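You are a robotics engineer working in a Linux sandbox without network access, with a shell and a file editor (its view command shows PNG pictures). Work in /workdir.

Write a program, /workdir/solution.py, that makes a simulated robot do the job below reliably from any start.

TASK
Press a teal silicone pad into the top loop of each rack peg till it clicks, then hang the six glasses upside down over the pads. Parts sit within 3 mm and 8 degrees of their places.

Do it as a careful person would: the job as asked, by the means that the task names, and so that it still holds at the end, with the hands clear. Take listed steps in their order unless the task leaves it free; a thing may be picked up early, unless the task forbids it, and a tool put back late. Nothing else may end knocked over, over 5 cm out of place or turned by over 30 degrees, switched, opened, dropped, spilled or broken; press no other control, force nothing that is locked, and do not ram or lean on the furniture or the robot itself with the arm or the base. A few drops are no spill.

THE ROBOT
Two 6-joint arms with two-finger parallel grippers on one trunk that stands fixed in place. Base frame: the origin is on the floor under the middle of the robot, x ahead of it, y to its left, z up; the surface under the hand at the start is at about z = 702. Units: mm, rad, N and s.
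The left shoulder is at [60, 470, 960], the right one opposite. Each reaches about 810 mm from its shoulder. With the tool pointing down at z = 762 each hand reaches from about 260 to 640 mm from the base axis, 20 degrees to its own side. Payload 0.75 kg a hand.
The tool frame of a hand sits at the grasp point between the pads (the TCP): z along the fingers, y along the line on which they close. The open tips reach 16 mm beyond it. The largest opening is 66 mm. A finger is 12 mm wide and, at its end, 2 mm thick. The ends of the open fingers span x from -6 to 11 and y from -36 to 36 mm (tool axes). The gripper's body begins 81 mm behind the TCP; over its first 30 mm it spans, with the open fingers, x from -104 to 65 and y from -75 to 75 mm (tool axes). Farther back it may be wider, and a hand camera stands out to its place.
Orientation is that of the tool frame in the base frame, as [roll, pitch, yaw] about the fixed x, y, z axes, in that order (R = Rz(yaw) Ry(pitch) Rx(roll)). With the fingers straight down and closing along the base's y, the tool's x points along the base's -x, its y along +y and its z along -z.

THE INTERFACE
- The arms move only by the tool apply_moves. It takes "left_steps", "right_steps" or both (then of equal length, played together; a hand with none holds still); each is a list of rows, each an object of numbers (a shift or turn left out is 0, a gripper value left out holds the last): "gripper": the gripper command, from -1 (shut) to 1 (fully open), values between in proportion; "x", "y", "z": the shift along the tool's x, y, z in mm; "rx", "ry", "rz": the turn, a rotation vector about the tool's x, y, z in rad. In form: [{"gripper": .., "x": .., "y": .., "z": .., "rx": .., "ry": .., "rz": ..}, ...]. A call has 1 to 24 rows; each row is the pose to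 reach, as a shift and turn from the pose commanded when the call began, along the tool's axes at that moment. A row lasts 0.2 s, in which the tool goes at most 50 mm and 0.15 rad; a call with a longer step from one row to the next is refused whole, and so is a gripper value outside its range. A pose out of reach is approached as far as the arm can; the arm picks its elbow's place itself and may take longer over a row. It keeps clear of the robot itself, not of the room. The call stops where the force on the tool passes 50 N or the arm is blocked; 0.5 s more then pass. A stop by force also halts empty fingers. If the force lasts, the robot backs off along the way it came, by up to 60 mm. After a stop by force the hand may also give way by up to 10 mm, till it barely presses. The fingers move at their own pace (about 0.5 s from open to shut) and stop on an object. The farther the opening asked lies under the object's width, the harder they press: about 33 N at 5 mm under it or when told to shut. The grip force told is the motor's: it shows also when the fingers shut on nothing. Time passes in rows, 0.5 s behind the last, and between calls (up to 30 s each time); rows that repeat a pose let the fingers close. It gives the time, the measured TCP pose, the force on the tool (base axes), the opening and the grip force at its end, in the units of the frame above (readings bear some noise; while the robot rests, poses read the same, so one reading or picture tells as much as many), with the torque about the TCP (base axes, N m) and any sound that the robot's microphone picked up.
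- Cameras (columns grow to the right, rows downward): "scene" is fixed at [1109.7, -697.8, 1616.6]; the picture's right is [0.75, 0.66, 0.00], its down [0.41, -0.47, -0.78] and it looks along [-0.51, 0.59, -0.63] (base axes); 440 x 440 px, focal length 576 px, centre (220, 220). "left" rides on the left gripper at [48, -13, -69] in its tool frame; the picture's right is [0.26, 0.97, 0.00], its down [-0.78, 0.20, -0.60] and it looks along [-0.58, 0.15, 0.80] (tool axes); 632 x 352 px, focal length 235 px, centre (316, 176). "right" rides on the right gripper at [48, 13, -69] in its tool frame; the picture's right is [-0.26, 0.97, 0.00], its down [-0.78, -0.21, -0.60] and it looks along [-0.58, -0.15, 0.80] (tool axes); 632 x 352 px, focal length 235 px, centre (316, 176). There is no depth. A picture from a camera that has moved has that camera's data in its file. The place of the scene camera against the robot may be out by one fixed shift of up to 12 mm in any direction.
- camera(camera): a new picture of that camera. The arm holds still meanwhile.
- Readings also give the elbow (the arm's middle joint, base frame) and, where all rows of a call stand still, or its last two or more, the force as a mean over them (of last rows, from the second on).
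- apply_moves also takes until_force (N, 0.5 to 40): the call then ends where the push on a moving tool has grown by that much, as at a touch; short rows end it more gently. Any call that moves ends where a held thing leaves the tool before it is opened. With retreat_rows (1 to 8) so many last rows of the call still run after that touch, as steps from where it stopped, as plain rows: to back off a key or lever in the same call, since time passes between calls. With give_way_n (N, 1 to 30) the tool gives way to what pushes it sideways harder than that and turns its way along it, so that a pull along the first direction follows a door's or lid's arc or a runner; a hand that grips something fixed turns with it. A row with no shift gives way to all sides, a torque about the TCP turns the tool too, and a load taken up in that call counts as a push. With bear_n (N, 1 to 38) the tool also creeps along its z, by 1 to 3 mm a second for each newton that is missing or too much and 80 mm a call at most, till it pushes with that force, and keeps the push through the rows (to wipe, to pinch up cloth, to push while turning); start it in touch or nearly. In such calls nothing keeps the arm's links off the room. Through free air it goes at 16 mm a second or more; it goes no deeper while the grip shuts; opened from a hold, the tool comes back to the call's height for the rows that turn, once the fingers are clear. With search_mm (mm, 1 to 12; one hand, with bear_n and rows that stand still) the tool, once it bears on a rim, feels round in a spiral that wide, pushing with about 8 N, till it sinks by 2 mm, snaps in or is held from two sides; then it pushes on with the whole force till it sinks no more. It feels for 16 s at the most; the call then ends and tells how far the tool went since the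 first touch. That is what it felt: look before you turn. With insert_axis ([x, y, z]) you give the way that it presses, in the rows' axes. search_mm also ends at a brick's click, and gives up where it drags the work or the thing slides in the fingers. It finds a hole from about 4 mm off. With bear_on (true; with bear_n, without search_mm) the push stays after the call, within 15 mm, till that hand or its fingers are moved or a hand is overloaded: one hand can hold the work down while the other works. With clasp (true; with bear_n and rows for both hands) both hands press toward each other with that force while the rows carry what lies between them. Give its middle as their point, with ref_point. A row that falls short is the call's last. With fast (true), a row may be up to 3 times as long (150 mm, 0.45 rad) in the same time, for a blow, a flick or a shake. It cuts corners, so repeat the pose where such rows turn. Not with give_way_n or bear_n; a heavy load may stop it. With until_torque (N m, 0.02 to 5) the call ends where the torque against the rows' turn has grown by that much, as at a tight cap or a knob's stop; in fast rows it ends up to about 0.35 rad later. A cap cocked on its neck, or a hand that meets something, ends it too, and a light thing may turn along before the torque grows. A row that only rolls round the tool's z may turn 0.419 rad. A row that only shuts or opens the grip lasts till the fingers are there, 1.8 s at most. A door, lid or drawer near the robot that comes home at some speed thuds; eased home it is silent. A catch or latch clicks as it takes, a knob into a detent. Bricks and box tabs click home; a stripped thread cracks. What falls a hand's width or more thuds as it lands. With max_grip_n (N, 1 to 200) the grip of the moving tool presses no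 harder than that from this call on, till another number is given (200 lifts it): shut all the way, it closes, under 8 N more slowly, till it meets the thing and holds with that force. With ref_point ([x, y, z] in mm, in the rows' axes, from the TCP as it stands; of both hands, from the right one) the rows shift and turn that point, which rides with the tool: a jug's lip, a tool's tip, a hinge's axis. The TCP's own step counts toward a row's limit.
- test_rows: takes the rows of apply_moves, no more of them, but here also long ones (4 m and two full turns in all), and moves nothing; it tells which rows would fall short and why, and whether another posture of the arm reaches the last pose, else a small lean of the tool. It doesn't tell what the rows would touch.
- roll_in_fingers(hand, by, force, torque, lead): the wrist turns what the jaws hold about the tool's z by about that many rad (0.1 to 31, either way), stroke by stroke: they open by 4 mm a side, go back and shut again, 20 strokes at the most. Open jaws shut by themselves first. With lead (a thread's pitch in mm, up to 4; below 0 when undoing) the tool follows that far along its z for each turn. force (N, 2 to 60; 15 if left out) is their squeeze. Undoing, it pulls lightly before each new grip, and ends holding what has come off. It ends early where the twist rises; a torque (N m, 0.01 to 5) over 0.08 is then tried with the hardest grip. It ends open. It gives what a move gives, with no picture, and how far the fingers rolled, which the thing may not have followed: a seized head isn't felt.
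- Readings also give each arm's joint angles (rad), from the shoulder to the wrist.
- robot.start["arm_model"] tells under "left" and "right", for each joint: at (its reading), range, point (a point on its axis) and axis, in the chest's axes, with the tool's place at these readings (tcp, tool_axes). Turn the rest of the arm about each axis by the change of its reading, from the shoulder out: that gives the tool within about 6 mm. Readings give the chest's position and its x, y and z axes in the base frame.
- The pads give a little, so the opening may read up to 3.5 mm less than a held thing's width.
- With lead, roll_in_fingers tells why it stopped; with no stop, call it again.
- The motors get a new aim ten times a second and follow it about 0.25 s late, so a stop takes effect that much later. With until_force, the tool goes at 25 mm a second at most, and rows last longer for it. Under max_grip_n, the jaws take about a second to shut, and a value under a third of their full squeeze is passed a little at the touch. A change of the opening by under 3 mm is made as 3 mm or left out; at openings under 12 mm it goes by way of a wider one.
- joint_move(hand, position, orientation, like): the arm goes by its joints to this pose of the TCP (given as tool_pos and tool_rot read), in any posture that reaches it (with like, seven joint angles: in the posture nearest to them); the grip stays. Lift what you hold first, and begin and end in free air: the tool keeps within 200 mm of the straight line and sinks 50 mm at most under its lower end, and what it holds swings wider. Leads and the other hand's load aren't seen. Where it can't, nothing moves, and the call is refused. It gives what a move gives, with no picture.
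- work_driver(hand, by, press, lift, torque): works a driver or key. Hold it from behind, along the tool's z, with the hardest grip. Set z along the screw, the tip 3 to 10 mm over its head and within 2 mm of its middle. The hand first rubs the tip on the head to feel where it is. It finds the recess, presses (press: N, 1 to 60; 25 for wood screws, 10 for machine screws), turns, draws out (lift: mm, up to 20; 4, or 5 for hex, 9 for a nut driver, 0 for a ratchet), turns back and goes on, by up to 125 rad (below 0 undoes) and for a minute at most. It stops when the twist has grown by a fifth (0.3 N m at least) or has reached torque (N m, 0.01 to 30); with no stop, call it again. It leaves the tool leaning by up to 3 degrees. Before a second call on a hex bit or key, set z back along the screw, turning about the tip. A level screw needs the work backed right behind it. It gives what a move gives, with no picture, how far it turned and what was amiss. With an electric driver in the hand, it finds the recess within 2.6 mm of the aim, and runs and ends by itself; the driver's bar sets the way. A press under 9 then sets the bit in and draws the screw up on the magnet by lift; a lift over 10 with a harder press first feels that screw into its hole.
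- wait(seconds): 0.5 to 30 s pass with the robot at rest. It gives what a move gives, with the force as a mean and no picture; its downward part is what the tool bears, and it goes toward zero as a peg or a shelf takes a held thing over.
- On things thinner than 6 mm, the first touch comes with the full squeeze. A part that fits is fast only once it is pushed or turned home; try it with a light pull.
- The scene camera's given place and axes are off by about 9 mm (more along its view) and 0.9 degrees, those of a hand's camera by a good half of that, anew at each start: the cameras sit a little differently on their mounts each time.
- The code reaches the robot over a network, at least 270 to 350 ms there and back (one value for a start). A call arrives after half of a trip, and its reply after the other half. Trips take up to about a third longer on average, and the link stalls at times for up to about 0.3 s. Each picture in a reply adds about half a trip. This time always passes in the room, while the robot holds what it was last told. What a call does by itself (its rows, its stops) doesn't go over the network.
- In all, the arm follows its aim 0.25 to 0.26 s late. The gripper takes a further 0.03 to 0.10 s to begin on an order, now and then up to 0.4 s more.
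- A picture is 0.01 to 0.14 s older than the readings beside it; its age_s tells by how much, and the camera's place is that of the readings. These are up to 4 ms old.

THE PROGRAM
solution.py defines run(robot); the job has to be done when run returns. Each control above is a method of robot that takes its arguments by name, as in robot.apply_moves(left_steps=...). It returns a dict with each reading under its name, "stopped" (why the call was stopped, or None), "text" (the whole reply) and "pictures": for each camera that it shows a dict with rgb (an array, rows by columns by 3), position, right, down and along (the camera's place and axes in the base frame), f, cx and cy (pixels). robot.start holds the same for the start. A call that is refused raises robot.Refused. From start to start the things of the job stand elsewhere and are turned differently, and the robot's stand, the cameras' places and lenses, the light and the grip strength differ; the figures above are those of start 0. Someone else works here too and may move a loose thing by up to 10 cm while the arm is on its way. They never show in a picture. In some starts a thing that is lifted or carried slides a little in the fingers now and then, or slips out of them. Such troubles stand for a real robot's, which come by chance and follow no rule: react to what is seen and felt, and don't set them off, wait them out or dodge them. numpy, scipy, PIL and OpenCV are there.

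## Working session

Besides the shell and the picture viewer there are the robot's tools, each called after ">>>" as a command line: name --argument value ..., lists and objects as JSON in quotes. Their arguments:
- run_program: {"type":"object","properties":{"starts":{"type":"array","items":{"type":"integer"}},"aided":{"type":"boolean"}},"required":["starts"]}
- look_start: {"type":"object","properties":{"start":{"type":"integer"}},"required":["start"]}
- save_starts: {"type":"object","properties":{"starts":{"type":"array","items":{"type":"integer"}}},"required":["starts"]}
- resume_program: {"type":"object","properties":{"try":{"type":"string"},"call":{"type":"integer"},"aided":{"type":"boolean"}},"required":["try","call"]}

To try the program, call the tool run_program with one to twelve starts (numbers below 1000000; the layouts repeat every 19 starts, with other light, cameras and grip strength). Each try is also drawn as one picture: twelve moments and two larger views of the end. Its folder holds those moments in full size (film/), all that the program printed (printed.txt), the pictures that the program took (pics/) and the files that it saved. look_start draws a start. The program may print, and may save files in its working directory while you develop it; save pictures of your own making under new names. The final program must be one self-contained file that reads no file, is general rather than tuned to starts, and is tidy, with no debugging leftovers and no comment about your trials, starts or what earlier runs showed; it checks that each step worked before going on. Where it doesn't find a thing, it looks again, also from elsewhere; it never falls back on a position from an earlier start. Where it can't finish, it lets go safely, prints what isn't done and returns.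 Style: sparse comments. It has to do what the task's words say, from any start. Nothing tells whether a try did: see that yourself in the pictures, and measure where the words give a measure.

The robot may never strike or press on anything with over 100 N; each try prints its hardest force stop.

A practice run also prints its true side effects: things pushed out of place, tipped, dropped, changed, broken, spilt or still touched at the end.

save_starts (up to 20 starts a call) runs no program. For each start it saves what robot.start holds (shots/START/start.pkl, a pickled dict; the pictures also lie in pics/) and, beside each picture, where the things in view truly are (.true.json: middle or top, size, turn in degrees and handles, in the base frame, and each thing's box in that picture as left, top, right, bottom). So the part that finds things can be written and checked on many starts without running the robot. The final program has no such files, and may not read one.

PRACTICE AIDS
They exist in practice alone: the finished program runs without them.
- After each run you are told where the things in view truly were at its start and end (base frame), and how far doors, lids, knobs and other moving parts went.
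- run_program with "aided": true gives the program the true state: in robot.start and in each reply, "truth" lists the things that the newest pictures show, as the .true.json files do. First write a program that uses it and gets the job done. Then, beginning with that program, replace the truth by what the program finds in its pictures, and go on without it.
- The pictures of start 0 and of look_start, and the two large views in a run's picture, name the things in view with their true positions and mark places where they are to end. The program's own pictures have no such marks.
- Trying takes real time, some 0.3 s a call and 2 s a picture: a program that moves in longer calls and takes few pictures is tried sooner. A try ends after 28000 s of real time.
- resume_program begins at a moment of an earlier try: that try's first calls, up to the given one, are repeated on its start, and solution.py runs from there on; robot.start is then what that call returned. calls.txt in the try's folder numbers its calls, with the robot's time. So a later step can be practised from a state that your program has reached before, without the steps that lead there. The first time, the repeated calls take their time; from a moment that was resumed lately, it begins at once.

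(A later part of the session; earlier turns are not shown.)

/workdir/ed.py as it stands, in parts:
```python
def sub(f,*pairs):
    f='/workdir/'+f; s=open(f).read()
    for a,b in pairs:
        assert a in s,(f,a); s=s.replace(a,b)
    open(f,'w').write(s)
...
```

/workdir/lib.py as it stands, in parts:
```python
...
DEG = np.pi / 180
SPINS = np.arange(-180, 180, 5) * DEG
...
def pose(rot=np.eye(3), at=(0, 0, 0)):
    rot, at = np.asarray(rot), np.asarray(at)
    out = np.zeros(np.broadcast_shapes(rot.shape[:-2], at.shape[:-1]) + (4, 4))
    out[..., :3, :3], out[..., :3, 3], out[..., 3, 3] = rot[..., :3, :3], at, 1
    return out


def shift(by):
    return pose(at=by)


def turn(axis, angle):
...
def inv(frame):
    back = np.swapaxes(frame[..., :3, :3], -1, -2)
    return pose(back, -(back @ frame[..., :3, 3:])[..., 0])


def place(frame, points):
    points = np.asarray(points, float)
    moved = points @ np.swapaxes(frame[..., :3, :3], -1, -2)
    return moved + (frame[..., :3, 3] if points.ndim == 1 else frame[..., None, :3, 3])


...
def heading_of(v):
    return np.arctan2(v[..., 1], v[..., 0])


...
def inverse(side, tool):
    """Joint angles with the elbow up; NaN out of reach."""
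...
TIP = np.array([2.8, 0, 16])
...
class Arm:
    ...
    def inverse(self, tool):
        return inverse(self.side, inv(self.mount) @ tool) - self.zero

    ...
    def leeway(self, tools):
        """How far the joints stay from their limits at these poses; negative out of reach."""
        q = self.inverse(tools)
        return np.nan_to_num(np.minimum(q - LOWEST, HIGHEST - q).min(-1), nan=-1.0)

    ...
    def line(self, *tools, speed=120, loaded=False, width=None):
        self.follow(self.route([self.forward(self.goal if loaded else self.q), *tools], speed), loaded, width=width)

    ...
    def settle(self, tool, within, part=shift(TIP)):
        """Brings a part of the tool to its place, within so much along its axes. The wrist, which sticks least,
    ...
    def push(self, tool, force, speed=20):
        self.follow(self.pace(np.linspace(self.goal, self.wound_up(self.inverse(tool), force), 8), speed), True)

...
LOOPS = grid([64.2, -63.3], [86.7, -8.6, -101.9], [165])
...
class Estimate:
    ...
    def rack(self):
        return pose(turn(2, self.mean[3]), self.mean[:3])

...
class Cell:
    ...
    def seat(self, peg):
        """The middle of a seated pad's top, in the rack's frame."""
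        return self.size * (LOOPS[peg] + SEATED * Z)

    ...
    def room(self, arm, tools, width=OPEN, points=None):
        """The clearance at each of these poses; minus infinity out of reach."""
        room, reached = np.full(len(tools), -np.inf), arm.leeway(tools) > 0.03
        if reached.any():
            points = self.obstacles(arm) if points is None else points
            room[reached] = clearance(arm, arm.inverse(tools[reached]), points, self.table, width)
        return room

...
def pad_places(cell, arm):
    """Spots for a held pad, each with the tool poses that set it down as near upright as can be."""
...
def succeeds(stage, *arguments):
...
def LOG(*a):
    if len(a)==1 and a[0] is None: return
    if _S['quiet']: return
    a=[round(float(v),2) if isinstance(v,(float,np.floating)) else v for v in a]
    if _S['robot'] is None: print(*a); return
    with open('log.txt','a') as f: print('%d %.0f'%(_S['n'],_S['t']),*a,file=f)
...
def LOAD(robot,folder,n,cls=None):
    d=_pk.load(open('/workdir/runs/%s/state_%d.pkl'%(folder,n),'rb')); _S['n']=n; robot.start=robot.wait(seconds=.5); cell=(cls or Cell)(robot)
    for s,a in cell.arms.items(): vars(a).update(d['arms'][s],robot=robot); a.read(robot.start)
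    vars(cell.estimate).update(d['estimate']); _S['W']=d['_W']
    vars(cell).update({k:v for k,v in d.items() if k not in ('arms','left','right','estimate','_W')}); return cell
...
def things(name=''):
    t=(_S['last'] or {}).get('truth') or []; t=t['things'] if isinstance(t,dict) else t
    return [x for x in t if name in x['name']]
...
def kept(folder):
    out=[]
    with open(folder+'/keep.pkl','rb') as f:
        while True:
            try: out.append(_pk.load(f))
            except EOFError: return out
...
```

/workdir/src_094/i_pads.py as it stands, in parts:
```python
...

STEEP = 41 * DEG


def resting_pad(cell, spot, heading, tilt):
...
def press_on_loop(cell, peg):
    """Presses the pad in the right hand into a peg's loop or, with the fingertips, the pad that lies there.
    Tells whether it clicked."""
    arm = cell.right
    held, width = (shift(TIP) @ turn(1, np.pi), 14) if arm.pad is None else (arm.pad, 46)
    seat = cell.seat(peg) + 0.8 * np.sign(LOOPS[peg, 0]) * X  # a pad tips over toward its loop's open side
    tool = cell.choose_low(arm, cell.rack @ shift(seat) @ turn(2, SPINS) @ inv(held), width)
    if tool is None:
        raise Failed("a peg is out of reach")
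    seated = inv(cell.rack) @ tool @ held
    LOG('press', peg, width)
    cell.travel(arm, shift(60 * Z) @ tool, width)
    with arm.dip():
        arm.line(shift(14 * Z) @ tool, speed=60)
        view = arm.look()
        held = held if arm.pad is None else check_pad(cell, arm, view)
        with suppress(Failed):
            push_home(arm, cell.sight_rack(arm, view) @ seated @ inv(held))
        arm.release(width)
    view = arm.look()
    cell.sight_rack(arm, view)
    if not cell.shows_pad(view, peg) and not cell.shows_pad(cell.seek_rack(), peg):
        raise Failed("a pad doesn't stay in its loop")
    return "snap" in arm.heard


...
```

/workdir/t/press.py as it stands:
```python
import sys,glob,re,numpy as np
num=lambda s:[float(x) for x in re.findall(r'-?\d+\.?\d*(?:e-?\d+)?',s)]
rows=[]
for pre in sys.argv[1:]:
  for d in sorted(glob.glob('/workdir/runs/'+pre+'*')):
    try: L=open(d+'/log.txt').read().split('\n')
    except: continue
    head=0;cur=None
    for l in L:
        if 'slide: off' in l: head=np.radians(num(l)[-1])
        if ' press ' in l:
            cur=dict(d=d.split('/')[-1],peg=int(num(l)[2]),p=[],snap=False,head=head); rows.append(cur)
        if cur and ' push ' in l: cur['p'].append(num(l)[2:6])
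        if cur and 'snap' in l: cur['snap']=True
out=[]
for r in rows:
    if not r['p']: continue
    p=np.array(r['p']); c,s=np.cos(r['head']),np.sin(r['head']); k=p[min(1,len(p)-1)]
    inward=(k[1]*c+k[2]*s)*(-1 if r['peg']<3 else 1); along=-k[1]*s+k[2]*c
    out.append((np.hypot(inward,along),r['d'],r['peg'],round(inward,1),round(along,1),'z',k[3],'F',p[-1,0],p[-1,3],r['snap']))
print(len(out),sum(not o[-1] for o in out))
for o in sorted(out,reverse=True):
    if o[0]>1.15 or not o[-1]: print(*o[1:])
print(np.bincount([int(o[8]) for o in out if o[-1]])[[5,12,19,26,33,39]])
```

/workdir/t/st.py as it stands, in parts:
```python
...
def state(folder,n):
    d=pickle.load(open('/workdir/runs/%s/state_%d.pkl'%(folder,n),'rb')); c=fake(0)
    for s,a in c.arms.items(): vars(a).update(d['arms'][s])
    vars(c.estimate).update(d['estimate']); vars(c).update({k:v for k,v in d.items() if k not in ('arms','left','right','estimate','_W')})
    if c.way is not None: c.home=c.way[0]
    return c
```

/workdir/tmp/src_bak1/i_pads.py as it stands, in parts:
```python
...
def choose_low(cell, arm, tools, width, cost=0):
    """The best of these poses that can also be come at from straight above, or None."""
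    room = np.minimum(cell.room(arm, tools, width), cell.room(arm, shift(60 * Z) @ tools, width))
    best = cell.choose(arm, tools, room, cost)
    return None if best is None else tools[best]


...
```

```bash
cd /workdir && cat > t/o40.py <<'E'
import sys; sys.path.insert(0,'/workdir')
from lib import *
K=kept('/workdir/runs/'+sys.argv[1]); a,b=int(sys.argv[2]),int(sys.argv[3])
R=None
for k in K:
    r=[t for t in k['truth'] if t['name']=='glass rack']
    if r: R=r[0]
    if a<=k['n']<=b and k['tag'] in('held','sight','between'):
        T=inv(pose(turn(2,(R['yaw']+90)*DEG),(*R['centre'][:2],R['foot_top_z'][0])))
        P=[t for t in k['truth'] if 'silic' in t['name'] and t['centre'][2]>800]
        print(k['n'],k['tag'],k.get('count'),R['centre'],R['yaw'],[(place(T,t['centre']).round(1).tolist(),t['tilt']) for t in P if place(T,t['centre'])[0]<0])
print(K[50]['truth'][0])
E
python t/o40.py 094_start13 315 600 | cut -c1-220; grep -a "^36[0-9] \|^56[0-9] \|^319 \|^343 " runs/094_start13/log.txt | cut -c1-150
```

```text
316 held None [372.0, -221.0, 818.0] -107.0 []
319 held None [372.0, -221.0, 818.0] -107.0 [([-61.1, 86.9, 183.0], 0)]
319 sight 134 [372.0, -221.0, 818.0] -107.0 [([-61.1, 86.9, 183.0], 0)]
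332 sight 152 [372.0, -221.0, 818.0] -107.0 [([-62.4, 84.4, 166.0], 0)]
337 between None [372.0, -221.0, 818.0] -107.0 [([-62.4, 84.4, 166.0], 0)]
340 held None [372.0, -221.0, 818.0] -107.0 [([-62.4, 84.4, 166.0], 0)]
343 held None [372.0, -221.0, 818.0] -107.0 [([-62.4, 84.4, 166.0], 0), ([-63.5, -7.9, 179.0], 0)]
343 sight 102 [372.0, -221.0, 818.0] -107.0 [([-62.4, 84.4, 166.0], 0), ([-63.5, -7.9, 179.0], 0)]
353 sight 118 [372.0, -222.0, 818.0] -107.0 [([-62.4, 84.4, 166.0], 0), ([-63.2, -8.9, 166.0], 0)]
358 between None [372.0, -222.0, 818.0] -107.0 [([-62.4, 84.4, 166.0], 0), ([-63.2, -8.9, 166.0], 0)]
361 held None [372.0, -222.0, 818.0] -107.0 [([-62.4, 84.4, 166.0], 0), ([-63.2, -8.9, 166.0], 0)]
364 held None [372.0, -222.0, 818.0] -107.0 [([-64.8, -99.3, 180.0], 1), ([-62.4, 84.4, 166.0], 0), ([-63.2, -8.9, 166.0], 0)]
364 sight 76 [372.0, -222.0, 818.0] -107.0 [([-64.8, -99.3, 180.0], 1), ([-62.4, 84.4, 166.0], 0), ([-63.2, -8.9, 166.0], 0)]
386 sight 88 [370.0, -223.0, 818.0] -107.0 [([-60.7, -99.1, 166.0], 16), ([-63.4, 84.1, 166.0], 0), ([-63.2, -8.9, 166.0], 0)]
389 sight 97 [370.0, -223.0, 818.0] -107.0 [([-60.7, -99.1, 166.0], 16), ([-63.4, 84.1, 166.0], 0), ([-63.2, -8.9, 166.0], 0)]
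402 sight 124 [369.0, -224.0, 818.0] -107.0 [([-56.9, -97.9, 165.0], 16), ([-62.4, 84.4, 166.0], 0), ([-63.2, -8.9, 166.0], 0)]
448 between None [369.0, -224.0, 818.0] -107.0 [([-56.9, -97.9, 165.0], 16), ([-62.4, 84.4, 166.0], 0), ([-63.2, -8.9, 166.0], 0)]
496 between None [369.0, -224.0, 818.0] -107.0 [([-56.9, -97.9, 165.0], 16), ([-62.4, 84.4, 166.0], 0), ([-63.2, -8.9, 166.0], 0)]
499 held None [368.0, -224.0, 818.0] -107.0 [([-56.3, -99.8, 227.0], 16), ([-62.4, 84.4, 166.0], 0), ([-62.5, -7.6, 166.0], 0)]
502 held None [368.0, -224.0, 818.0] -107.0 [([-63.6, -99.9, 183.0], 16), ([-62.4, 84.4, 166.0], 0), ([-62.5, -7.6, 166.0], 0)]
555 between None [368.0, -224.0, 818.0] -107.0 [([-62.4, 84.4, 166.0], 0), ([-62.5, -7.6, 166.0], 0)]
558 held None [368.0, -224.0, 818.0] -107.0 [([-62.4, 84.4, 166.0], 0), ([-62.5, -7.6, 166.0], 0)]
561 held None [368.0, -224.0, 818.0] -107.0 [([-62.6, -99.7, 181.0], 0), ([-62.4, 84.4, 166.0], 0), ([-62.5, -7.6, 166.0], 0)]
561 sight 83 [368.0, -224.0, 818.0] -107.0 [([-62.6, -99.7, 181.0], 0), ([-62.4, 84.4, 166.0], 0), ([-62.5, -7.6, 166.0], 0)]
577 sight 129 [366.0, -225.0, 818.0] -108.0 [([-57.4, -98.5, 165.0], 16), ([-62.9, 83.6, 166.0], 0), ([-62.4, -8.7, 166.0], 0)]
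580 sight 118 [366.0, -225.0, 818.0] -108.0 [([-57.4, -98.5, 165.0], 16), ([-62.9, 83.6, 166.0], 0), ([-62.4, -8.7, 166.0], 0)]
598 sight 146 [367.0, -224.0, 818.0] -107.0 [([-61.5, 84.7, 166.0], 0), ([-62.2, -8.6, 166.0], 0)]
{'name': 'embossed glass', 'centre': [332.0, 488.0, 757.0], 'size': [81.0, 81.0, 102.0], 'yaw': -32.0, 'tilt': 0, 'foot_top_z': [706.0, 808.0]}
319 710   held [-0.18  0.02  0.  ] 0.87 30.0
319 710 sight right 134 [ 0.03  0.17 -0.34] [-0.74 -0.81  0.4 ] 0.74
343 760   held [ 0.13 -0.08 -0.07] 1.0 30.2
343 760 sight right 102 [-0.06 -0.17 -0.06] [ 0.96 -0.64  0.3 ] 1.03
361 796   held [-0.11 -0.14 -1.  ] 0.97 30.0
361 796 press 5 46
364 804   held [-0.26  0.22  1.18] 0.97 31.9
364 804 sight right 76 [-0.1  -0.23  0.11] [ 0.65 -0.74 -0.1 ] 0.78
368 812    touch [2.54 1.74 4.51]
561 1200   held [-0.71  0.35  1.22] 1.0 31.6
561 1200 sight right 83 [ 0.14 -0.11  0.05] [ 0.12  1.07 -0.47] 1.3
563 1204    touch [1.01 1.41 4.68]
567 1212    touch [0.73 0.52 5.61]
568 1214    push 5 [0.76 0.75 3.5 ] [ 0.3  1.  12.4] 31.9
569 1216    push 12 [0.79 0.76 3.49] [-0.2 -0.2 18.4] 31.9
```

```bash
cd /workdir && ls runs | tr '\n' ' ' | cut -c1-1500; cat >> t/press.py <<'E'
E
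sed -i '$d' t/press.py; cat >> t/press.py <<'E'
import collections
D=collections.defaultdict(list)
for o in out: D[o[1]].append('%d:%d%s(%+.1f)'%(o[2],o[8],'' if o[-1] else 'X',o[3]))
for k,v in D.items(): print(k,*v)
E
echo; python t/press.py 0 | grep -v " z "
```

```text
002_start1 003_start0 004_start0 005_start0 006_start0 008_start0 008_start1 008_start17 008_start2 008_start3 008_start4 009_start1 010_start1 011_start1 012_start1 013_start1 014_start1 015_start1 016_start1 017_start1 018_start1 019_start1 020_start1 020_start2 021_start1 022_start1 023_start1 024_start1 025_start1 026_start1 027_start2 028_start1 029_start1 030_start1 031_start12 031_start14 031_start2 031_start32 031_start36 031_start9 032_start9 033_start0 034_start0 035_start0 036_start0 037_start0 038_start0 039_start0 040_start0 041_start0 042_start0 043_start0 043_start5 044_start0 045_start0 046_start0 047_start0 048_start1 048_start2 048_start3 049_start1 050_start13 050_start4 050_start9 051_start13 052_start13 053_start13 054_start13 054_start4 054_start6 055_start13 055_start4 055_start6 056_start13 057_start13 058_start10 058_start5 058_start7 059_start5 060_start5 061_start5 062_start0 062_start14 062_start17 063_start0 063_start14 063_start17 063_start8 064_start14 065_start5 066_start5 067_start0 067_start10 067_start11 067_start5 067_start7 067_start8 068_start12 068_start15 068_start16 068_start18 068_start20 068_start21 068_start25 068_start32 069_start12 070_start12 071_start12 072_start12 073_start12 074_start16 075_start12 076_start12 077_start12 078_start12 079_start12 080_start12 081_start12 082_start12 083_start12 084_start12 085_start12 086_start12 087_start12 088_start12 089_start12 090_start12 091_start12 092_start12 093_start12 094_start13 094_

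194 11
036_start0 0:39(-1.4) 1:34(-0.9) 2:9(+0.6) 3:4(-0.4) 4:14(+0.5) 5:4(-0.8)
055_start13 0:26(-0.9) 1:26(-0.2) 2:19(-1.3) 3:26(+0.1)
055_start4 0:33(+0.3) 1:26(-0.4) 2:33(-1.0) 3:26(-0.2) 4:39X(+1.0) 4:26(-0.4) 5:19(-0.2)
055_start6 0:26(+1.4) 1:26(-0.7) 2:26(-1.6) 3:19(+0.1) 4:19(+0.9) 5:19(+0.4)
062_start0 0:5(-1.3) 1:5(-0.6) 2:5(-1.4) 3:5(-0.1) 4:5(-0.2) 5:5(-0.9)
062_start14 0:26(+0.6) 1:19(-0.9) 2:26(-0.8) 3:19(+0.7)
062_start17 0:26(-0.0) 1:26(+0.8) 2:19(-0.2)
063_start0 0:5(-0.3) 1:5(-0.1) 3:5(-0.7) 4:5(+0.4)
063_start14 0:26(-1.0) 1:26(-0.7) 2:19(-1.1) 3:19(+0.3) 4:26(-0.2) 5:33X(+1.1) 5:26(+0.5)
063_start17 0:26(-0.3) 1:26(-0.8) 2:19(-0.3) 3:33(+0.4) 4:19(+0.2) 5:19(-0.9)
063_start8 0:12(-0.4) 1:19(-0.8) 2:12(+0.0) 3:19(+0.0) 4:19(-0.2) 5:5(-0.5)
067_start0 0:5(-0.6) 1:12(+0.0) 2:5(-0.4) 3:5(+0.3) 4:5(-0.5)
067_start10 0:26(-0.2) 1:19(-0.2) 2:19(-0.6) 3:19(-0.3) 4:19(+0.2) 5:19(+1.0)
067_start11 0:26(+0.9) 1:26(-0.8) 2:19(-1.4) 3:26(+0.2) 4:39X(+1.3) 4:39X(-1.9) 4:39(-0.6) 5:19(+0.2)
067_start5 0:26(-0.2) 1:19(-0.6) 2:26(-0.8) 3:33(-0.6) 4:26(-0.0) 5:26(+0.3)
067_start7 0:5(-0.7) 1:19(-0.2) 2:12(-0.5) 3:5(+0.1) 4:5(-0.5) 5:19(+0.8)
067_start8 0:19(+0.2) 1:12(-0.2) 2:26(+0.0) 3:12(+0.4) 4:5(-0.8) 5:5(-0.7)
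068_start12 0:12(+0.1) 1:19(-1.4) 2:26(-1.1) 3:19(+0.1) 4:12(-0.3) 5:26(+0.7)
068_start15 0:33(-1.4) 1:33X(-0.3) 1:26(-1.0) 2:12(-0.4) 3:12(+0.4) 4:26(+0.2) 5:33X(+1.3) 5:26(-0.7)
068_start16 0:12(-0.9) 1:5(+1.1) 2:12(+1.0) 3:5(+0.8) 4:5(+0.8) 5:5(+0.4)
068_start18 0:5(-0.8) 1:19(+0.1) 2:19(-0.1) 3:26(+1.1) 4:26(+0.5) 5:39X(-0.9) 5:19(-0.1)
068_start20 0:5(+0.1) 1:5(-0.4) 2:12(+0.5) 4:5(+0.5) 5:5(-0.1)
068_start21 0:26(-0.4) 1:26(-0.5) 2:26(-1.2) 3:19(+0.2) 4:26(-0.1) 5:19(+0.9)
068_start25 0:19(+0.1) 1:33(+0.0) 2:19(+0.1) 3:12(+0.5) 4:5(+0.4)
068_start32 0:12(+0.8) 1:5(-0.9) 2:5(-1.4) 3:12(+0.2) 4:5(-0.9) 5:5(+0.1)
094_start13 0:26(-0.3) 1:26(-0.5) 2:26(-1.3) 3:26(+0.7) 4:26(+0.4) 5:33X(+0.2) 5:39X(+0.5) 5:39X(+0.5) 5:39X(-0.1)
094_start14 0:26(-0.1) 1:26(-0.0) 2:19(-0.3) 3:19(+0.4) 4:19(-0.2) 5:19(+0.0)
094_start2 0:12(-1.3) 1:19(-0.3) 2:5(-0.4) 3:19(-0.1) 4:12(+1.6) 5:12(-0.3)
094_start20 0:5(+0.7) 1:5(-0.2) 2:5(-0.6) 3:5(+0.3) 4:5(+0.1) 5:5(+0.0)
094_start25 0:19(+0.4) 1:26(+0.2) 2:26(-0.6) 3:19(-0.6) 4:12(-0.8) 5:5(+0.2)
094_start3 0:33(-0.3) 1:26(-0.4) 2:26(-0.2) 3:33(-0.1) 4:26(+0.6) 5:19(+0.6)
094_start4 0:26(-0.0) 1:33(+0.5) 2:26(+0.2) 3:26(-0.1) 4:26(+0.1) 5:19(-0.3)
094_start9 0:33(-0.0) 1:33(-0.8) 2:12(-0.7) 3:26(+0.6)
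```

```bash
cd /workdir && python - <<'E'
from ed import *
sub('src/i_pads.py',
('''    seat = cell.seat(peg) + 0.8 * np.sign(LOOPS[peg, 0]) * X  # a pad tips over toward its loop's open side
    tool = cell.choose_low(arm, cell.rack @ shift(seat) @ turn(2, SPINS) @ inv(held), width)
''','''    tools = shift(cell.seat(peg) + BIAS * np.sign(LOOPS[peg, 0]) * X) @ turn(2, SPINS) @ inv(held)
    tool = cell.choose_low(arm, cell.rack @ tools, width, 150 * np.maximum(np.abs(tools[:, 1, 1]), ALONG))
'''),
('''    LOG('press', peg, width)
''','''    LOG('press', peg, width, heading_of((inv(cell.rack) @ tool)[:3, 1]) / DEG, cell.room(arm, tool[None], width), arm.leeway(tool))
'''),
('STEEP = 41 * DEG\n','STEEP = 41 * DEG\nBIAS, ALONG = 0.8, 0.6\n'))
E
cat > t/e31.py <<'E'
FROM=('094_start13',308)
def _run(robot):
    global BIAS
    cell=LOAD(robot,*FROM)
    for BIAS in (-1.0,-1.5,-1.0):
        succeeds(fit_next_pad,cell,0)
        LOG([(t['centre'],t['tilt']) for t in things('sili') if t['centre'][2]>800], things('glass rack')[0]['centre'])
E
python build.py t/e31.py; cat t/st.py
```

```text
import sys; sys.path.insert(0,'/workdir'); sys.path.insert(0,'/workdir/t')
from o14 import *
def state(folder,n):
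    d=pickle.load(open('/workdir/runs/%s/state_%d.pkl'%(folder,n),'rb')); c=fake(0)
    for s,a in c.arms.items(): vars(a).update(d['arms'][s])
    vars(c.estimate).update(d['estimate']); vars(c).update({k:v for k,v in d.items() if k not in ('arms','left','right','estimate','_W')})
    if c.way is not None: c.home=c.way[0]
    return c
```

>>> resume_program --try "094_start13" --call 308 --aided true

```text
start 13: the program ran to its end; ended at 874 s after 91 calls; force stops 0; side effects: drip tray was pushed out of place; picture: runs/095_start13/film.png
truly, at the start (base frame, mm): embossed glass middle [332.0, 488.0, 757.0], turned -32.0 degrees; embossed glass middle [673.0, 448.0, 757.0], turned -94.0 degrees; embossed glass middle [351.0, 362.0, 757.0], turned -69.0 degrees; embossed glass middle [348.0, 231.0, 757.0], turned -150.0 degrees; embossed glass middle [572.0, 375.0, 757.0], turned 95.0 degrees; embossed glass middle [683.0, 254.0, 757.0], turned -83.0 degrees; silicone pad middle [514.0, -230.0, 714.0], turned 104.0 degrees; silicone pad middle [573.0, -60.0, 714.0], turned -149.0 degrees; silicone pad middle [375.0, -251.0, 714.0], turned 134.0 degrees; silicone pad middle [396.0, 32.0, 714.0], turned 84.0 degrees; silicone pad middle [432.0, -67.0, 714.0], turned 12.0 degrees; silicone pad middle [516.0, -118.0, 714.0], turned 171.0 degrees; glass rack middle [536.0, 110.0, 818.0], turned -79.0 degrees; drip tray middle [536.0, 110.0, 713.0], turned -79.0 degrees; folded paper middle [574.0, -187.0, 711.0], its own corners [[564.0, -125.0, 719.0], [577.0, -251.0, 706.0], [584.0, -250.0, 706.0], [570.0, -124.0, 719.0]], 100% lying open; tea box flap middle [572.0, -287.0, 784.0], turned to 143.0 degrees (shut 0.0, open 160.0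)
truly, at the end (base frame, mm): embossed glass middle [332.0, 488.0, 757.0], turned -32.0 degrees; embossed glass middle [673.0, 448.0, 757.0], turned -94.0 degrees; embossed glass middle [351.0, 362.0, 757.0], turned -69.0 degrees; embossed glass middle [348.0, 231.0, 757.0], turned -150.0 degrees; embossed glass middle [572.0, 375.0, 757.0], turned 95.0 degrees; embossed glass middle [683.0, 254.0, 757.0], turned -83.0 degrees; silicone pad middle [458.0, -159.0, 872.0], turned 117.0 degrees; silicone pad middle [311.0, -209.0, 872.0], turned -12.0 degrees; silicone pad middle [339.0, -121.0, 872.0], turned 131.0 degrees; silicone pad middle [430.0, -247.0, 872.0], turned -56.0 degrees; silicone pad middle [402.0, -334.0, 872.0], turned 74.0 degrees; silicone pad middle [356.0, -268.0, 726.0], turned -145.0 degrees; glass rack middle [373.0, -220.0, 818.0], turned -108.0 degrees; drip tray middle [372.0, -219.0, 713.0], turned -108.0 degrees; tea box flap middle [572.0, -282.0, 779.0], turned to 143.0 degrees (shut 0.0, open 160.0); folded paper middle [574.0, -187.0, 711.0], its own corners [[564.0, -125.0, 719.0], [577.0, -251.0, 706.0], [584.0, -250.0, 706.0], [570.0, -124.0, 719.0]], 100% lying open
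truly, parts that move: tea box flap turns from 0 (shut) to 160 (open) degrees: 143 at the start, 143 to 143 on the way, 143 at the end
Broke off a step: a pad doesn't stay in its loop
```

```bash
cd /workdir && ./L 095_start13 | cut -c1-240 | grep -v "between\|gripped\|find"
```

```text
/workdir/runs/095_start13
311 696 pad right [258.42 -60.51 723.25] [-0.93 0.75 0.03] 0.92 lean 0.0 
319 708 held [0.32 0.02 -0.57] 0.91 30.0
319 708 press 3 46 145.0 [7.16] 0.81
322 715 held [0.12 -0.01 -0.36] 0.91 30.0
326 722 touch [-0.2 0.39 3.48]
327 725 push 5 [-0.26 0.55 2.27] [0.4 1.4 9.7] 31.6
328 727 push 12 [-0.05 0.69 2.05] [-2.4 -1.2 17.5] 31.6
329 729 push 19 [0.17 0.81 1.94] [0.3 0.7 22.9] 31.6
330 732 ! None snap
330 732 push 26 [-0.03 0.61 0.95] [1.9 4. 30.1] 31.6
334 739 shows 1.0
334 739 [([458.0, -159.0, 872.0], 0), ([339.0, -121.0, 872.0], 0), ([430.0, -248.0, 872.0], 0), ([402.0, -334.0, 872.0], 0)] [373.0, -220.0, 818.0]
337 747 pad right [290.06 -478.43 723.48] [-0.36 1.4 0.13] 1.0 lean 15.0 
344 758 held [0.18 -0.07 -1.02] 1.0 30.2
344 758 press 4 46 -160.0 [6.42] 0.93
348 770 held [0.01 0.01 0.22] 0.97 30.2
350 774 touch [0.28 0.11 3.61]
351 777 push 5 [1.48 0.27 2.27] [1.5 2.5 16. ] 31.9
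352 779 push 12 [1.4 0.29 1.16] [1.4 1.9 20.7] 31.9
353 781 push 19 [1.43 0.32 1.04] [-1.2 0.7 25.9] 31.9
354 783 push 26 [1.54 0.33 0.94] [0.1 1.4 33.8] 31.9
355 785 push 33 [1.76 0.45 0.53] [-2.4 -2.3 38.5] 31.9
356 787 push 39 [1.77 0.59 -1.2 ] [-1.8 0.7 43.8] 31.9
360 795 shows 0.87
360 795 press 4 14 -170.0 [11.67] 0.82
365 805 touch [0.2 -0.3 2.63]
366 807 push 5 [-0.7 -1.16 -1.24] [-0.2 1.2 7.5] 14.0
367 809 push 12 [-0.36 -1.05 -1.44] [-0.1 1.1 14.2] 14.0
368 811 push 19 [-0.16 -1.05 -1.54] [1.5 1.9 19.2] 14.0
369 813 push 26 [0.05 -0.94 -1.45] [-1.1 -0.8 25.3] 14.0
370 815 push 33 [0.18 -0.95 -1.64] [-0.3 -0.7 33.2] 14.0
371 817 push 39 [0.29 -0.95 -1.65] [2.5 2.1 39.1] 14.0
375 825 shows 0.0
377 830 true glass rack [371.0, -220.0, 818.0] est-true [-2.74 0.89 3.01] tilt 0 yaw -108.0
377 830 shows 0.0
377 830 [([456.0, -158.0, 872.0], 0), ([337.0, -121.0, 872.0], 0), ([428.0, -247.0, 872.0], 0), ([401.0, -334.0, 872.0], 0)] [371.0, -220.0, 818.0]
379 834 pad right [302.24 -544.38 723.84] [-0.09 1.8 0.15] 1.0 lean 15.0 
387 847 held [0.06 -0.04 -1.32] 0.97 30.2
387 847 press 4 46 -160.0 [6.92] 0.94
391 858 held [-0.35 0.12 1.4 ] 0.97 31.6
393 863 touch [0.59 0.1 3.73]
394 865 push 5 [1.23 0.53 3.3 ] [-0.6 1.3 17.6] 31.9
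395 867 ! None snap
395 867 push 12 [1.15 0.66 2.19] [-0.5 0.5 23.6] 31.9
399 874 shows 1.0
399 874 [([458.0, -159.0, 872.0], 0), ([311.0, -209.0, 872.0], 0), ([339.0, -121.0, 872.0], 0), ([430.0, -247.0, 872.0], 0), ([402.0, -334.0, 872.0], 0)] [373.0, -220.0, 
Broke off a step: a pad doesn't stay in its loop
```

```bash
cd /workdir && cat > t/e31.py <<'E'
FROM=('094_start13',229)
def _run(robot):
    global BIAS, push_home
    cell=LOAD(robot,*FROM); BIAS=0
    def push_home(arm,tool):
        peg=min(set(range(6))-cell.padded); out=np.sign(LOOPS[peg,0])*cell.rack[:3,0]; al=cell.rack[:3,1]
        target,arm.heard=place(tool,TIP),''
        for b in (5,4.3,3.6,3,2.4,1.8,1.2):
            t=shift(b*(out if peg not in (1,4) else al*(1 if peg==1 else -1))+(1.2*out if peg in (1,4) else 0))@tool
            arm.settle(shift(9.5*Z)@t,(.6,.6,1.5)); arm.line(shift(3*Z)@t,speed=12,loaded=True)
            rows=[]
            for f in (5,19,28):
                arm.push(t,-f*Z); d=place(arm.tool,TIP)-target; rows.append(np.round([d@out,d@al,d[2],arm.width],1).tolist())
                if 'snap' in arm.heard: break
            arm.push(arm.tool,-2*Z)
            LOG('  try',peg,b,rows,arm.heard)
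            if 'snap' in arm.heard: break
    for _ in range(6):
        succeeds(fit_next_pad,cell,0)
E
python build.py t/e31.py
```

```text
(no output)
```

>>> resume_program --try "094_start13" --call 229 --aided true

```text
start 13: the program ran to its end; ended at 1398 s after 410 calls; force stops 0; side effects: drip tray was pushed out of place; picture: runs/096_start13/film.png
truly, at the start (base frame, mm): embossed glass middle [332.0, 488.0, 757.0], turned -32.0 degrees; embossed glass middle [673.0, 448.0, 757.0], turned -94.0 degrees; embossed glass middle [351.0, 362.0, 757.0], turned -69.0 degrees; embossed glass middle [348.0, 231.0, 757.0], turned -150.0 degrees; embossed glass middle [572.0, 375.0, 757.0], turned 95.0 degrees; embossed glass middle [683.0, 254.0, 757.0], turned -83.0 degrees; silicone pad middle [514.0, -230.0, 714.0], turned 104.0 degrees; silicone pad middle [573.0, -60.0, 714.0], turned -149.0 degrees; silicone pad middle [375.0, -251.0, 714.0], turned 134.0 degrees; silicone pad middle [396.0, 32.0, 714.0], turned 84.0 degrees; silicone pad middle [432.0, -67.0, 714.0], turned 12.0 degrees; silicone pad middle [516.0, -118.0, 714.0], turned 171.0 degrees; glass rack middle [536.0, 110.0, 818.0], turned -79.0 degrees; drip tray middle [536.0, 110.0, 713.0], turned -79.0 degrees; folded paper middle [574.0, -187.0, 711.0], its own corners [[564.0, -125.0, 719.0], [577.0, -251.0, 706.0], [584.0, -250.0, 706.0], [570.0, -124.0, 719.0]], 100% lying open; tea box flap middle [572.0, -287.0, 784.0], turned to 143.0 degrees (shut 0.0, open 160.0)
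truly, at the end (base frame, mm): embossed glass middle [332.0, 488.0, 757.0], turned -32.0 degrees; embossed glass middle [673.0, 448.0, 757.0], turned -94.0 degrees; embossed glass middle [351.0, 362.0, 757.0], turned -69.0 degrees; embossed glass middle [348.0, 231.0, 757.0], turned -150.0 degrees; embossed glass middle [572.0, 375.0, 757.0], turned 95.0 degrees; embossed glass middle [683.0, 254.0, 757.0], turned -83.0 degrees; silicone pad middle [465.0, -162.0, 872.0], turned 59.0 degrees; silicone pad middle [348.0, -116.0, 872.0], turned -46.0 degrees; silicone pad middle [398.0, -333.0, 872.0], turned 19.0 degrees; silicone pad middle [499.0, -332.0, 714.0], turned -43.0 degrees; silicone pad middle [431.0, -248.0, 872.0], turned 71.0 degrees; silicone pad middle [359.0, -118.0, 726.0], turned -106.0 degrees; glass rack middle [376.0, -217.0, 818.0], turned -111.0 degrees; drip tray middle [375.0, -219.0, 713.0], turned -111.0 degrees; tea box flap middle [572.0, -282.0, 779.0], turned to 143.0 degrees (shut 0.0, open 160.0); folded paper middle [574.0, -187.0, 711.0], its own corners [[564.0, -125.0, 719.0], [577.0, -251.0, 706.0], [584.0, -250.0, 706.0], [570.0, -124.0, 719.0]], 100% lying open
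truly, parts that move: tea box flap turns from 0 (shut) to 160 (open) degrees: 143 at the start, 143 to 143 on the way, 143 at the end
Broke off a step: a pad doesn't stay in its loop
Broke off a step: a pad doesn't stay in its loop
```

```bash
cd /workdir && ./L 096_start13 | cut -c1-240 | grep "try\|press\|FAIL"
```

```text
238 548 press 0 46 35.0 [7.84] 0.64
248 574 try 0 5 [[7.2, 2.9, 5.6, 31.9], [7.2, 2.8, 5.4, 31.9], [7.2, 2.8, 4.8, 31.9]] 
256 592 try 0 4.3 [[2.8, 0.7, 2.2, 31.9], [2.8, 0.8, 1.4, 31.9], [3.1, 0.4, 0.5, 31.9]] snap
267 612 press 1 46 150.0 [5.55] 0.85
277 636 try 1 5 [[2.7, 6.4, 4.1, 30.2], [1.8, 4.8, -0.1, 31.4], [1.7, 4.9, -0.3, 31.9]] 
284 652 try 1 4.3 [[0.1, 4.3, -0.0, 31.9], [0.3, 4.2, -0.5, 31.9], [0.3, 4.4, -0.6, 31.9]] 
293 671 try 1 3.6 [[0.1, 3.2, -0.5, 31.9], [0.2, 3.2, -0.7, 31.9], [0.1, 3.2, -1.0, 31.9]] 
301 689 try 1 3 [[0.5, 3.2, -0.5, 31.9], [0.5, 3.3, -1.3, 31.9], [0.2, 2.8, -2.7, 31.9]] 
308 704 try 1 2.4 [[1.4, 2.0, 0.1, 31.9], [1.2, 1.7, -2.2, 31.9], [1.3, 1.7, -2.4, 31.9]] 
317 723 try 1 1.8 [[0.6, 0.7, -1.8, 31.9], [0.9, 0.5, -2.4, 31.9], [0.9, 0.5, -2.6, 31.9]] 
324 740 try 1 1.2 [[2.0, 1.1, -0.2, 31.9], [1.2, 0.3, -2.5, 31.9], [1.1, 0.3, -2.6, 31.9]] 
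327 744 press 1 14 150.0 [11.65] 0.87
337 766 try 1 5 [[2.0, 9.6, 5.5, 13.7], [2.1, 10.1, 5.3, 14.0], [2.1, 10.1, 5.1, 14.0]] 
345 784 try 1 4.3 [[3.1, 6.4, 5.5, 14.0], [2.9, 5.2, 5.0, 13.7], [3.0, 5.3, 4.9, 13.7]] 
354 803 try 1 3.6 [[1.3, 4.6, 4.5, 14.0], [1.2, 4.1, 4.2, 13.7], [1.4, 3.5, 3.7, 13.7]] 
364 823 try 1 3 [[2.1, 4.8, 4.6, 13.7], [2.2, 4.8, 4.4, 13.7], [2.1, 4.8, 4.2, 13.7]] 
371 840 try 1 2.4 [[2.9, 3.9, 4.4, 13.7], [3.1, 4.0, 4.2, 13.7], [3.1, 3.9, 4.0, 13.4]] 
378 856 try 1 1.8 [[1.4, 3.0, 4.1, 13.7], [1.6, 3.1, 3.9, 13.7], [1.9, 3.2, 3.6, 13.7]] 
388 875 try 1 1.2 [[-1.5, -1.1, -6.3, 13.7], [-5.3, -5.3, -16.9, 13.7], [-8.7, -8.6, -26.0, 13.7]] thud
401 900 press 1 46 35.0 [7.86] 0.82
411 924 try 1 5 [[4.6, 8.9, 7.1, 31.9], [4.7, 8.8, 6.9, 31.6], [4.3, 8.3, 5.8, 31.9]] 
419 942 try 1 4.3 [[2.9, 5.4, 5.8, 31.9], [3.5, 5.8, 5.0, 31.9], [3.6, 5.8, 4.8, 31.9]] 
427 960 try 1 3.6 [[3.3, 4.5, 4.6, 31.9], [3.1, 4.5, 2.5, 31.9], [2.8, 4.5, 1.8, 31.9]] 
437 980 try 1 3 [[1.2, 3.7, 2.6, 31.9], [0.7, 3.4, 2.0, 31.9], [1.4, 3.3, 0.8, 31.6]] snap
448 1001 press 2 46 35.0 [7.93] 0.79
458 1026 try 2 5 [[7.9, 3.0, 5.8, 30.0], [7.9, 2.9, 5.6, 30.0], [7.9, 2.8, 5.1, 30.0]] 
468 1046 try 2 4.3 [[5.3, 1.3, 4.3, 31.9], [4.7, 1.5, 3.2, 31.9], [4.7, 1.5, 2.9, 31.9]] 
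480 1069 try 2 3.6 [[5.6, 0.5, 4.2, 31.9], [4.9, 0.9, 2.9, 31.9], [4.8, 1.0, 2.8, 31.9]] 
487 1085 try 2 3 [[4.4, 0.9, 3.9, 31.9], [4.8, 1.0, 2.5, 31.9], [4.8, 0.9, 2.4, 31.9]] 
494 1100 try 2 2.4 [[3.3, 1.1, 3.1, 31.9], [3.4, 0.9, 1.5, 31.9], [3.5, 1.0, 1.0, 31.9]] 
501 1116 try 2 1.8 [[2.2, 0.9, 2.1, 31.9], [2.0, 0.8, 1.0, 31.9], [2.0, 0.8, 0.6, 31.9]] 
508 1132 try 2 1.2 [[1.6, 0.0, 2.1, 31.9], [1.4, -0.0, 0.8, 31.9], [1.2, -0.6, -0.3, 31.9]] snap
522 1154 press 3 46 165.0 [7.78] 0.64
533 1181 try 3 5 [[4.4, 0.2, 4.3, 30.0], [2.2, 1.3, 1.8, 31.9], [1.8, 1.2, 0.4, 31.9]] 
542 1200 try 3 4.3 [[4.4, 0.6, 2.0, 31.9], [3.2, 2.5, 0.5, 31.9], [2.7, 2.6, -0.7, 32.2]] 
551 1218 try 3 3.6 [[3.4, 1.5, 1.2, 32.2], [3.1, 2.2, -0.6, 32.2], [2.9, 3.2, -0.6, 32.2]] 
559 1236 try 3 3 [[1.5, 0.8, 1.7, 32.2], [1.3, 2.1, -0.4, 31.9], [0.7, 2.6, -0.8, 31.9]] 
569 1256 try 3 2.4 [[3.6, -0.0, 0.6, 31.9], [2.8, 1.1, 0.2, 31.9], [2.6, 1.4, 0.0, 31.9]] 
576 1272 try 3 1.8 [[1.3, -0.2, -0.3, 31.9], [0.4, 1.8, -1.8, 31.9], [0.2, 2.1, -2.0, 31.9]] 
584 1290 try 3 1.2 [[1.4, 1.2, -0.7, 31.9], [0.4, 2.0, -2.0, 31.9], [0.2, 2.3, -2.2, 31.9]] 
602 1321 press 3 46 165.0 [7.77] 0.62
615 1351 try 3 5 [[5.2, -0.5, 4.9, 30.2], [4.8, 0.3, 4.5, 30.2], [4.0, 1.9, 3.4, 30.2]] 
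624 1370 try 3 4.3 [[4.2, 0.1, 3.0, 30.2], [4.0, 0.6, 2.5, 30.2], [3.0, 1.9, 1.1, 30.2]] 
636 1393 try 3 3.6 [[2.2, 3.4, 1.6, 31.9], [0.5, 3.9, -1.5, 31.9], [0.8, 4.3, -3.4, 31.9]] snap
```

```bash
cd /workdir && ./L 094_start9 | cut -c1-260 | grep -v "between\|gripped\|find\|push\|touch" | sed -n '5,90p'
```

```text
58 126 rack [559.73 -151.59 714.21] -6.82 99.35 zero [0.32 -0.05 0.45 -1.13 -0.26 -2.79] [0.07 0.02 -0.13 0.58 -0.01 2.98]
58 126 gauge [-0.76 0.61 2.21] 0.18 size 100.0
68 155 survey 19 pads [[406.0, -119.0], [401.0, -207.0], [374.0, -301.0], [387.0, -370.0], [461.0, -387.0], [196.0, -436.0]] glasses [[402.0, -23.0], [638.0, 42.0], [707.
68 155 in the way [0, 1, 2, 3] []
70 162 pad right [388.24 -370.86 728.89] [1.12 -0.37 -1.21] 0.88 lean 0.0 
77 173 held [0.91 0.02 -1.58] 0.91 31.0
77 173 aside [258. -139. 730.11] lean 0.77
82 188 in the way [0, 1, 2] []
84 191 pad right [375.58 -301.6 729.56] [1.4 -0.83 -0.55] 1.0 lean 0.0 
90 200 held [0.66 0.32 -0.65] 0.91 31.0
90 200 aside [258. -73. 730.11] lean 0.25
95 214 in the way [0, 1] []
97 220 pad right [401.12 -207.96 729.33] [0.6 -0.89 -0.78] 0.98 lean 0.0 
103 230 held [0.41 0.36 -0.7 ] 0.97 31.0
103 230 aside [258. -7. 730.11] lean 0.4
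108 244 in the way [0] []
111 252 pad right [406.28 -118.87 727.08] [0.01 0.19 -3.02] 0.88 lean 0.0 
119 265 held [1.11 0.21 -0.82] 0.94 31.0
119 265 aside [269. -403. 730.11] lean 0.42
124 280 in the way [] []
142 322 survey 6 pads [[462.0, -387.0], [259.0, -139.0], [259.0, -74.0], [259.0, -8.0], [198.0, -435.0], [268.0, -402.0]] glasses [[458.0, 292.0], [402.0, -24.0], [638.0,
142 322 in the way [] []
144 326 true glass rack [560.0, -154.0, 826.0] est-true [1. 0.09 0.47] tilt 0 yaw -97.0
144 326 slide: off 180.98 [560.73 -151.5 ] -6.71
144 326 hold right -89.37 0.0 0.0 90.0 24.85 16 16 [540.36 325.62]
164 370 true glass rack [397.0, -235.0, 826.0] est-true [-0.7 0.83 0.53] tilt 0 yaw -137.0
164 370 slide: off 2.28 [396.29 -232.29] -47.27
166 374 pad right [462.52 -387.31 729.98] [0.66 -0.1 -0.15] 1.0 lean 0.0 
172 384 held [0.35 0.28 -0.79] 0.91 31.0
172 384 press 0 46
175 390 held [-0.33 0.08 0.37] 0.97 32.4
184 409 ! None snap
188 417 shows 1.0
190 422 pad right [259.02 -137.94 728.49] [0.01 0.68 -2.27] 1.0 lean 0.0 
196 432 held [0.12 0. -0.64] 0.91 31.0
196 432 press 1 46
199 440 held [-0.49 0.28 0.74] 1.0 32.4
212 465 ! None snap
216 473 shows 1.0
218 478 pad right [258.41 -72.76 728.39] [-0.55 0.99 -1.27] 1.0 lean 0.0 
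226 491 held [0.41 0.18 -1.02] 0.92 30.8
226 491 press 2 46
229 499 held [-0.67 0.24 1.12] 1.0 32.2
233 509 ! None snap
237 515 shows 1.0
239 521 pad right [259.06 -7.1 726.91] [-0.4 0.78 -0.77] 1.0 lean 0.0 
248 536 held [0.61 0.14 -1.14] 0.94 31.0
248 536 press 3 46
251 543 held [0.99 0.23 1.31] 0.8 30.8
269 578 ! None snap
273 586 shows 1.0
276 594 pad right [199.36 -435.87 727.78] [1.05 -1.21 0.16] 1.0 lean 30.0 
282 604 held [0.58 0.16 -0.95] 0.94 30.8
282 604 aside [258. -139. 727.63] lean 30.23
291 631 pad right [268.48 -403.28 727.66] [0.38 -1.09 0.03] 1.0 lean 30.0 
297 640 held [0.35 0.04 -2.47] 1.0 30.8
297 640 aside [258. -73. 727.63] lean 29.88
297 640 aside [258. -73. 727.63] lean 29.88
297 640 aside [258. -73. 727.63] lean 29.88
297 640 aside [258. -73. 727.63] lean 29.88
297 640 aside [258. -73. 727.63] lean 29.88
297 640 aside [258. -73. 727.63] lean 29.88
297 640 aside [258. -73. 727.63] lean 29.88
297 640 aside [258. -73. 727.63] lean 29.88
300 658 true glass rack [397.0, -239.0, 826.0] est-true [1.43 -1.69 -2.01] tilt 0 yaw -137.0
300 658 slide: off 183.37 [398.43 -238.81] -47.56
300 658 hold right 89.72 0.0 20.0 90.0 12.19 14 14 [498.85 632.63]
313 684 settle 10 [2.45 0.88 3.12]
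314 686 ! stopped in row 3 (right hand): the force on the tool passed its limit at 50 N (the readings are from after the stop); the commanded pose is now the measured one
317 691 FAILED the right arm was stopped in row 3 (right hand): the force on the tool passed its limit at 50 N (the readings are from after the stop); the commanded pose 
321 697 true glass rack [398.0, -237.0, 826.0] est-true [1.07 -0.61 -1.93] tilt 0 yaw -138.0
358 770 survey 18 pads [[258.0, -138.0]] glasses [[436.0, 169.0], [460.0, 294.0], [707.0, 178.0], [584.0, 238.0], [640.0, 42.0], [402.0, -23.0]]
361 778 true glass rack [398.0, -237.0, 826.0] est-true [1.55 -1.5 -1.91] tilt 0 yaw -138.0
361 778 slide: off 181.34 [399.55 -236.61] -47.53
361 778 hold right 89.71 0.0 20.0 90.0 12.18 14 14 [501.03 632.62]
368 794 ! stopped in row 7 (right hand): the force on the tool passed its limit at 50 N (the readings are from after the stop); the commanded pose is now the measured one
371 800 FAILED the right arm was stopped in row 7 (right hand): the force on the tool passed its limit at 50 N (the readings are from after the stop); the commanded pose 
373 803 true glass rack [407.0, -231.0, 826.0] est-true [1.67 -0.67 -1.83] tilt 0 yaw -138.0
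410 877 survey 18 pads [[258.0, -139.0]] glasses [[460.0, 294.0], [436.0, 169.0], [708.0, 178.0], [584.0, 238.0], [640.0, 42.0], [402.0, -24.0]]
413 885 true glass rack [407.0, -231.0, 826.0] est-true [1.67 -0.67 -1.81] tilt 0 yaw -138.0
413 885 slide: off 170.1 [408.65 -229.75] -47.57
413 885 hold right 89.71 0.0 20.0 90.0 12.18 13 13 [512.43 632.62]
420 900 ! stopped in row 6 (right hand): the force on the tool passed its limit at 50 N (the readings are from after the stop); the commanded pose is now the measured one
423 906 FAILED the right arm was stopped in row 6 (right hand): the force on the tool passed its limit at 50 N (the readings are from after the stop); the commanded pose 
425 909 true glass rack [411.0, -227.0, 826.0] est-true [1.68 -0.66 -1.75] tilt 0 yaw -138.0
450 961 survey 12 pads [[258.0, -138.0], [475.0, -22.0]] glasses [[402.0, -23.0], [436.0, 169.0], [460.0, 294.0], [640.0, 42.0], [707.0, 178.0], [584.0, 238.0]]
```

```bash
cd /workdir && python build.py && cat > t/o41.py <<'E'
from st import *
c=state('094_start9',297); arm=c.right
print(arm.q, arm.tool[:3,3], arm.tool[:3,2], arm.leeway(arm.tool), c.room(arm,arm.tool[None],31))
for spot,tools in pad_places(c,arm):
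    tool=c.choose_low(arm,tools,48)
    if tool is not None: break
tool=shift(60*Z)@tool; print(arm.inverse(tool),tool[:3,3])
for up in (0,30,60,100,150,200,300): print(up,arm.inverse(shift(up*Z)@arm.tool),c.room(arm,(shift(up*Z)@arm.tool)[None],31), arm.inverse(shift(up*Z)@tool),c.room(arm,(shift(up*Z)@tool)[None],31))
E
python t/o41.py; cat t/o14.py | head -40
```

```text
[-0.14  0.22  2.49  0.64  0.82  0.5 ] [ 271.89 -411.43  795.04] [-0.18  0.47 -0.86] 0.6074992178646856 [27.61]
[0.88 0.7  1.53 0.5  1.19 0.84] [266.82 -75.41 793.03]
0 [-0.14  0.22  2.49  0.64  0.82  0.5 ] [27.61] [0.88 0.7  1.53 0.5  1.19 0.84] [4.49]
30 [-0.14  0.1   2.48  0.58  0.92  0.59] [28.09] [0.88 0.64 1.52 0.49 1.25 0.87] [-11.26]
60 [-0.14 -0.    2.46  0.53  1.03  0.67] [53.93] [0.88 0.59 1.51 0.48 1.31 0.91] [1.84]
100 [-0.14 -0.12  2.41  0.49  1.18  0.76] [58.11] [0.88 0.53 1.47 0.47 1.4  0.96] [21.77]
150 [-0.14 -0.24  2.32  0.46  1.36  0.86] [69.71] [0.88 0.47 1.39 0.46 1.52 1.02] [57.39]
200 [-0.14 -0.31  2.21  0.45  1.52  0.95] [69.71] [0.88 0.43 1.28 0.46 1.65 1.09] [77.62]
300 [-0.14 -0.36  1.92  0.46  1.83  1.1 ] [107.85] [0.89 0.44 0.92 0.5  1.96 1.25] [243.09]
"""kinematic dry run of the whole job; collects travel problems"""
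import sys,time,pickle,copy; sys.path.insert(0,'/workdir'); sys.path.insert(0,'/workdir/t')
from o6 import *
lib._S['quiet']=True
def follow(self,path,loaded=False,rest=2,width=None):
    self.q=self.goal=path[-1]
    if width is not None: self.width=width
Arm.follow=follow
probs=[]
def travel(self,arm,tool,width=None):
    if self.at_work not in (arm.side,None):
        idle,self.at_work=self.arms[self.at_work],None; self.travel(idle,rest_pose(idle))
    self.at_work=arm.side
    for a in self.arms.values(): a.robot=None
    probs.append((copy.deepcopy(self),arm.side,tool,width)); arm.follow([arm.inverse(tool)],width=width)
def pick(c,i):
    spot=c.pads.pop(i); arm,grip=pad_grip(c,shift(spot)); c.travel(arm,shift(60*Z)@grip,52); arm.line(grip)
    arm.pad=inv(arm.tool)@pose(turn(2,heading_of(arm.tool[:3,1])-np.pi/2),spot); arm.width=31; arm.rise(60); return arm
def pickg(c,i):
    arm,spot=c.left,c.glasses.pop(i); tools,lean=rim_grips(c,spot); grip=c.choose_low(arm,tools,30,50*lean)
    c.travel(arm,shift(60*Z)@grip,OPEN); arm.glass=inv(grip)@shift(spot); arm.width=4; return arm
if __name__=='__main__':
  Cell.travel=travel
  for s in range(19):
    c=fake(s); out=[]
    try:
      while True:
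        c.way=plan_slide(c)
        pads=[i for i,p in enumerate(c.pads) if not pad_can_stay(c.way,p)]; pads.sort(key=lambda i: norm(c.pads[i]-SHOULDER['right']))
        gl=[i for i,p in enumerate(c.glasses) if in_the_way(c.way,p,60)]
        if gl: set_aside(c,pickg(c,gl[0])); out.append('G')
        elif pads: set_aside(c,pick(c,pads[0])); out.append('p%d,%d'%tuple(c.pads[-1][:2]))
        else: break
      c.estimate.put(c.way[-1]); c.right.q=c.right.inverse(rest_pose(c.right))
      while c.pads:
        arm=pick(c,0); out.append('%d'%(angle_between(arm.tool[:3,2],-Z)/DEG+.5))
        if arm is c.left or angle_between(arm.tool[:3,2],-Z)>20*DEG: set_aside(c,arm); continue
        peg=len(c.padded); tool=c.choose_low(arm,c.rack@shift(c.seat(peg))@turn(2,SPINS)@inv(arm.pad),46); c.travel(arm,shift(60*Z)@tool); arm.pad=None; arm.width=46; c.padded.add(peg)
      while c.glasses:
        arm=pickg(c,np.argmin(nearest(c.glasses,SHOULDER['left'])))
```

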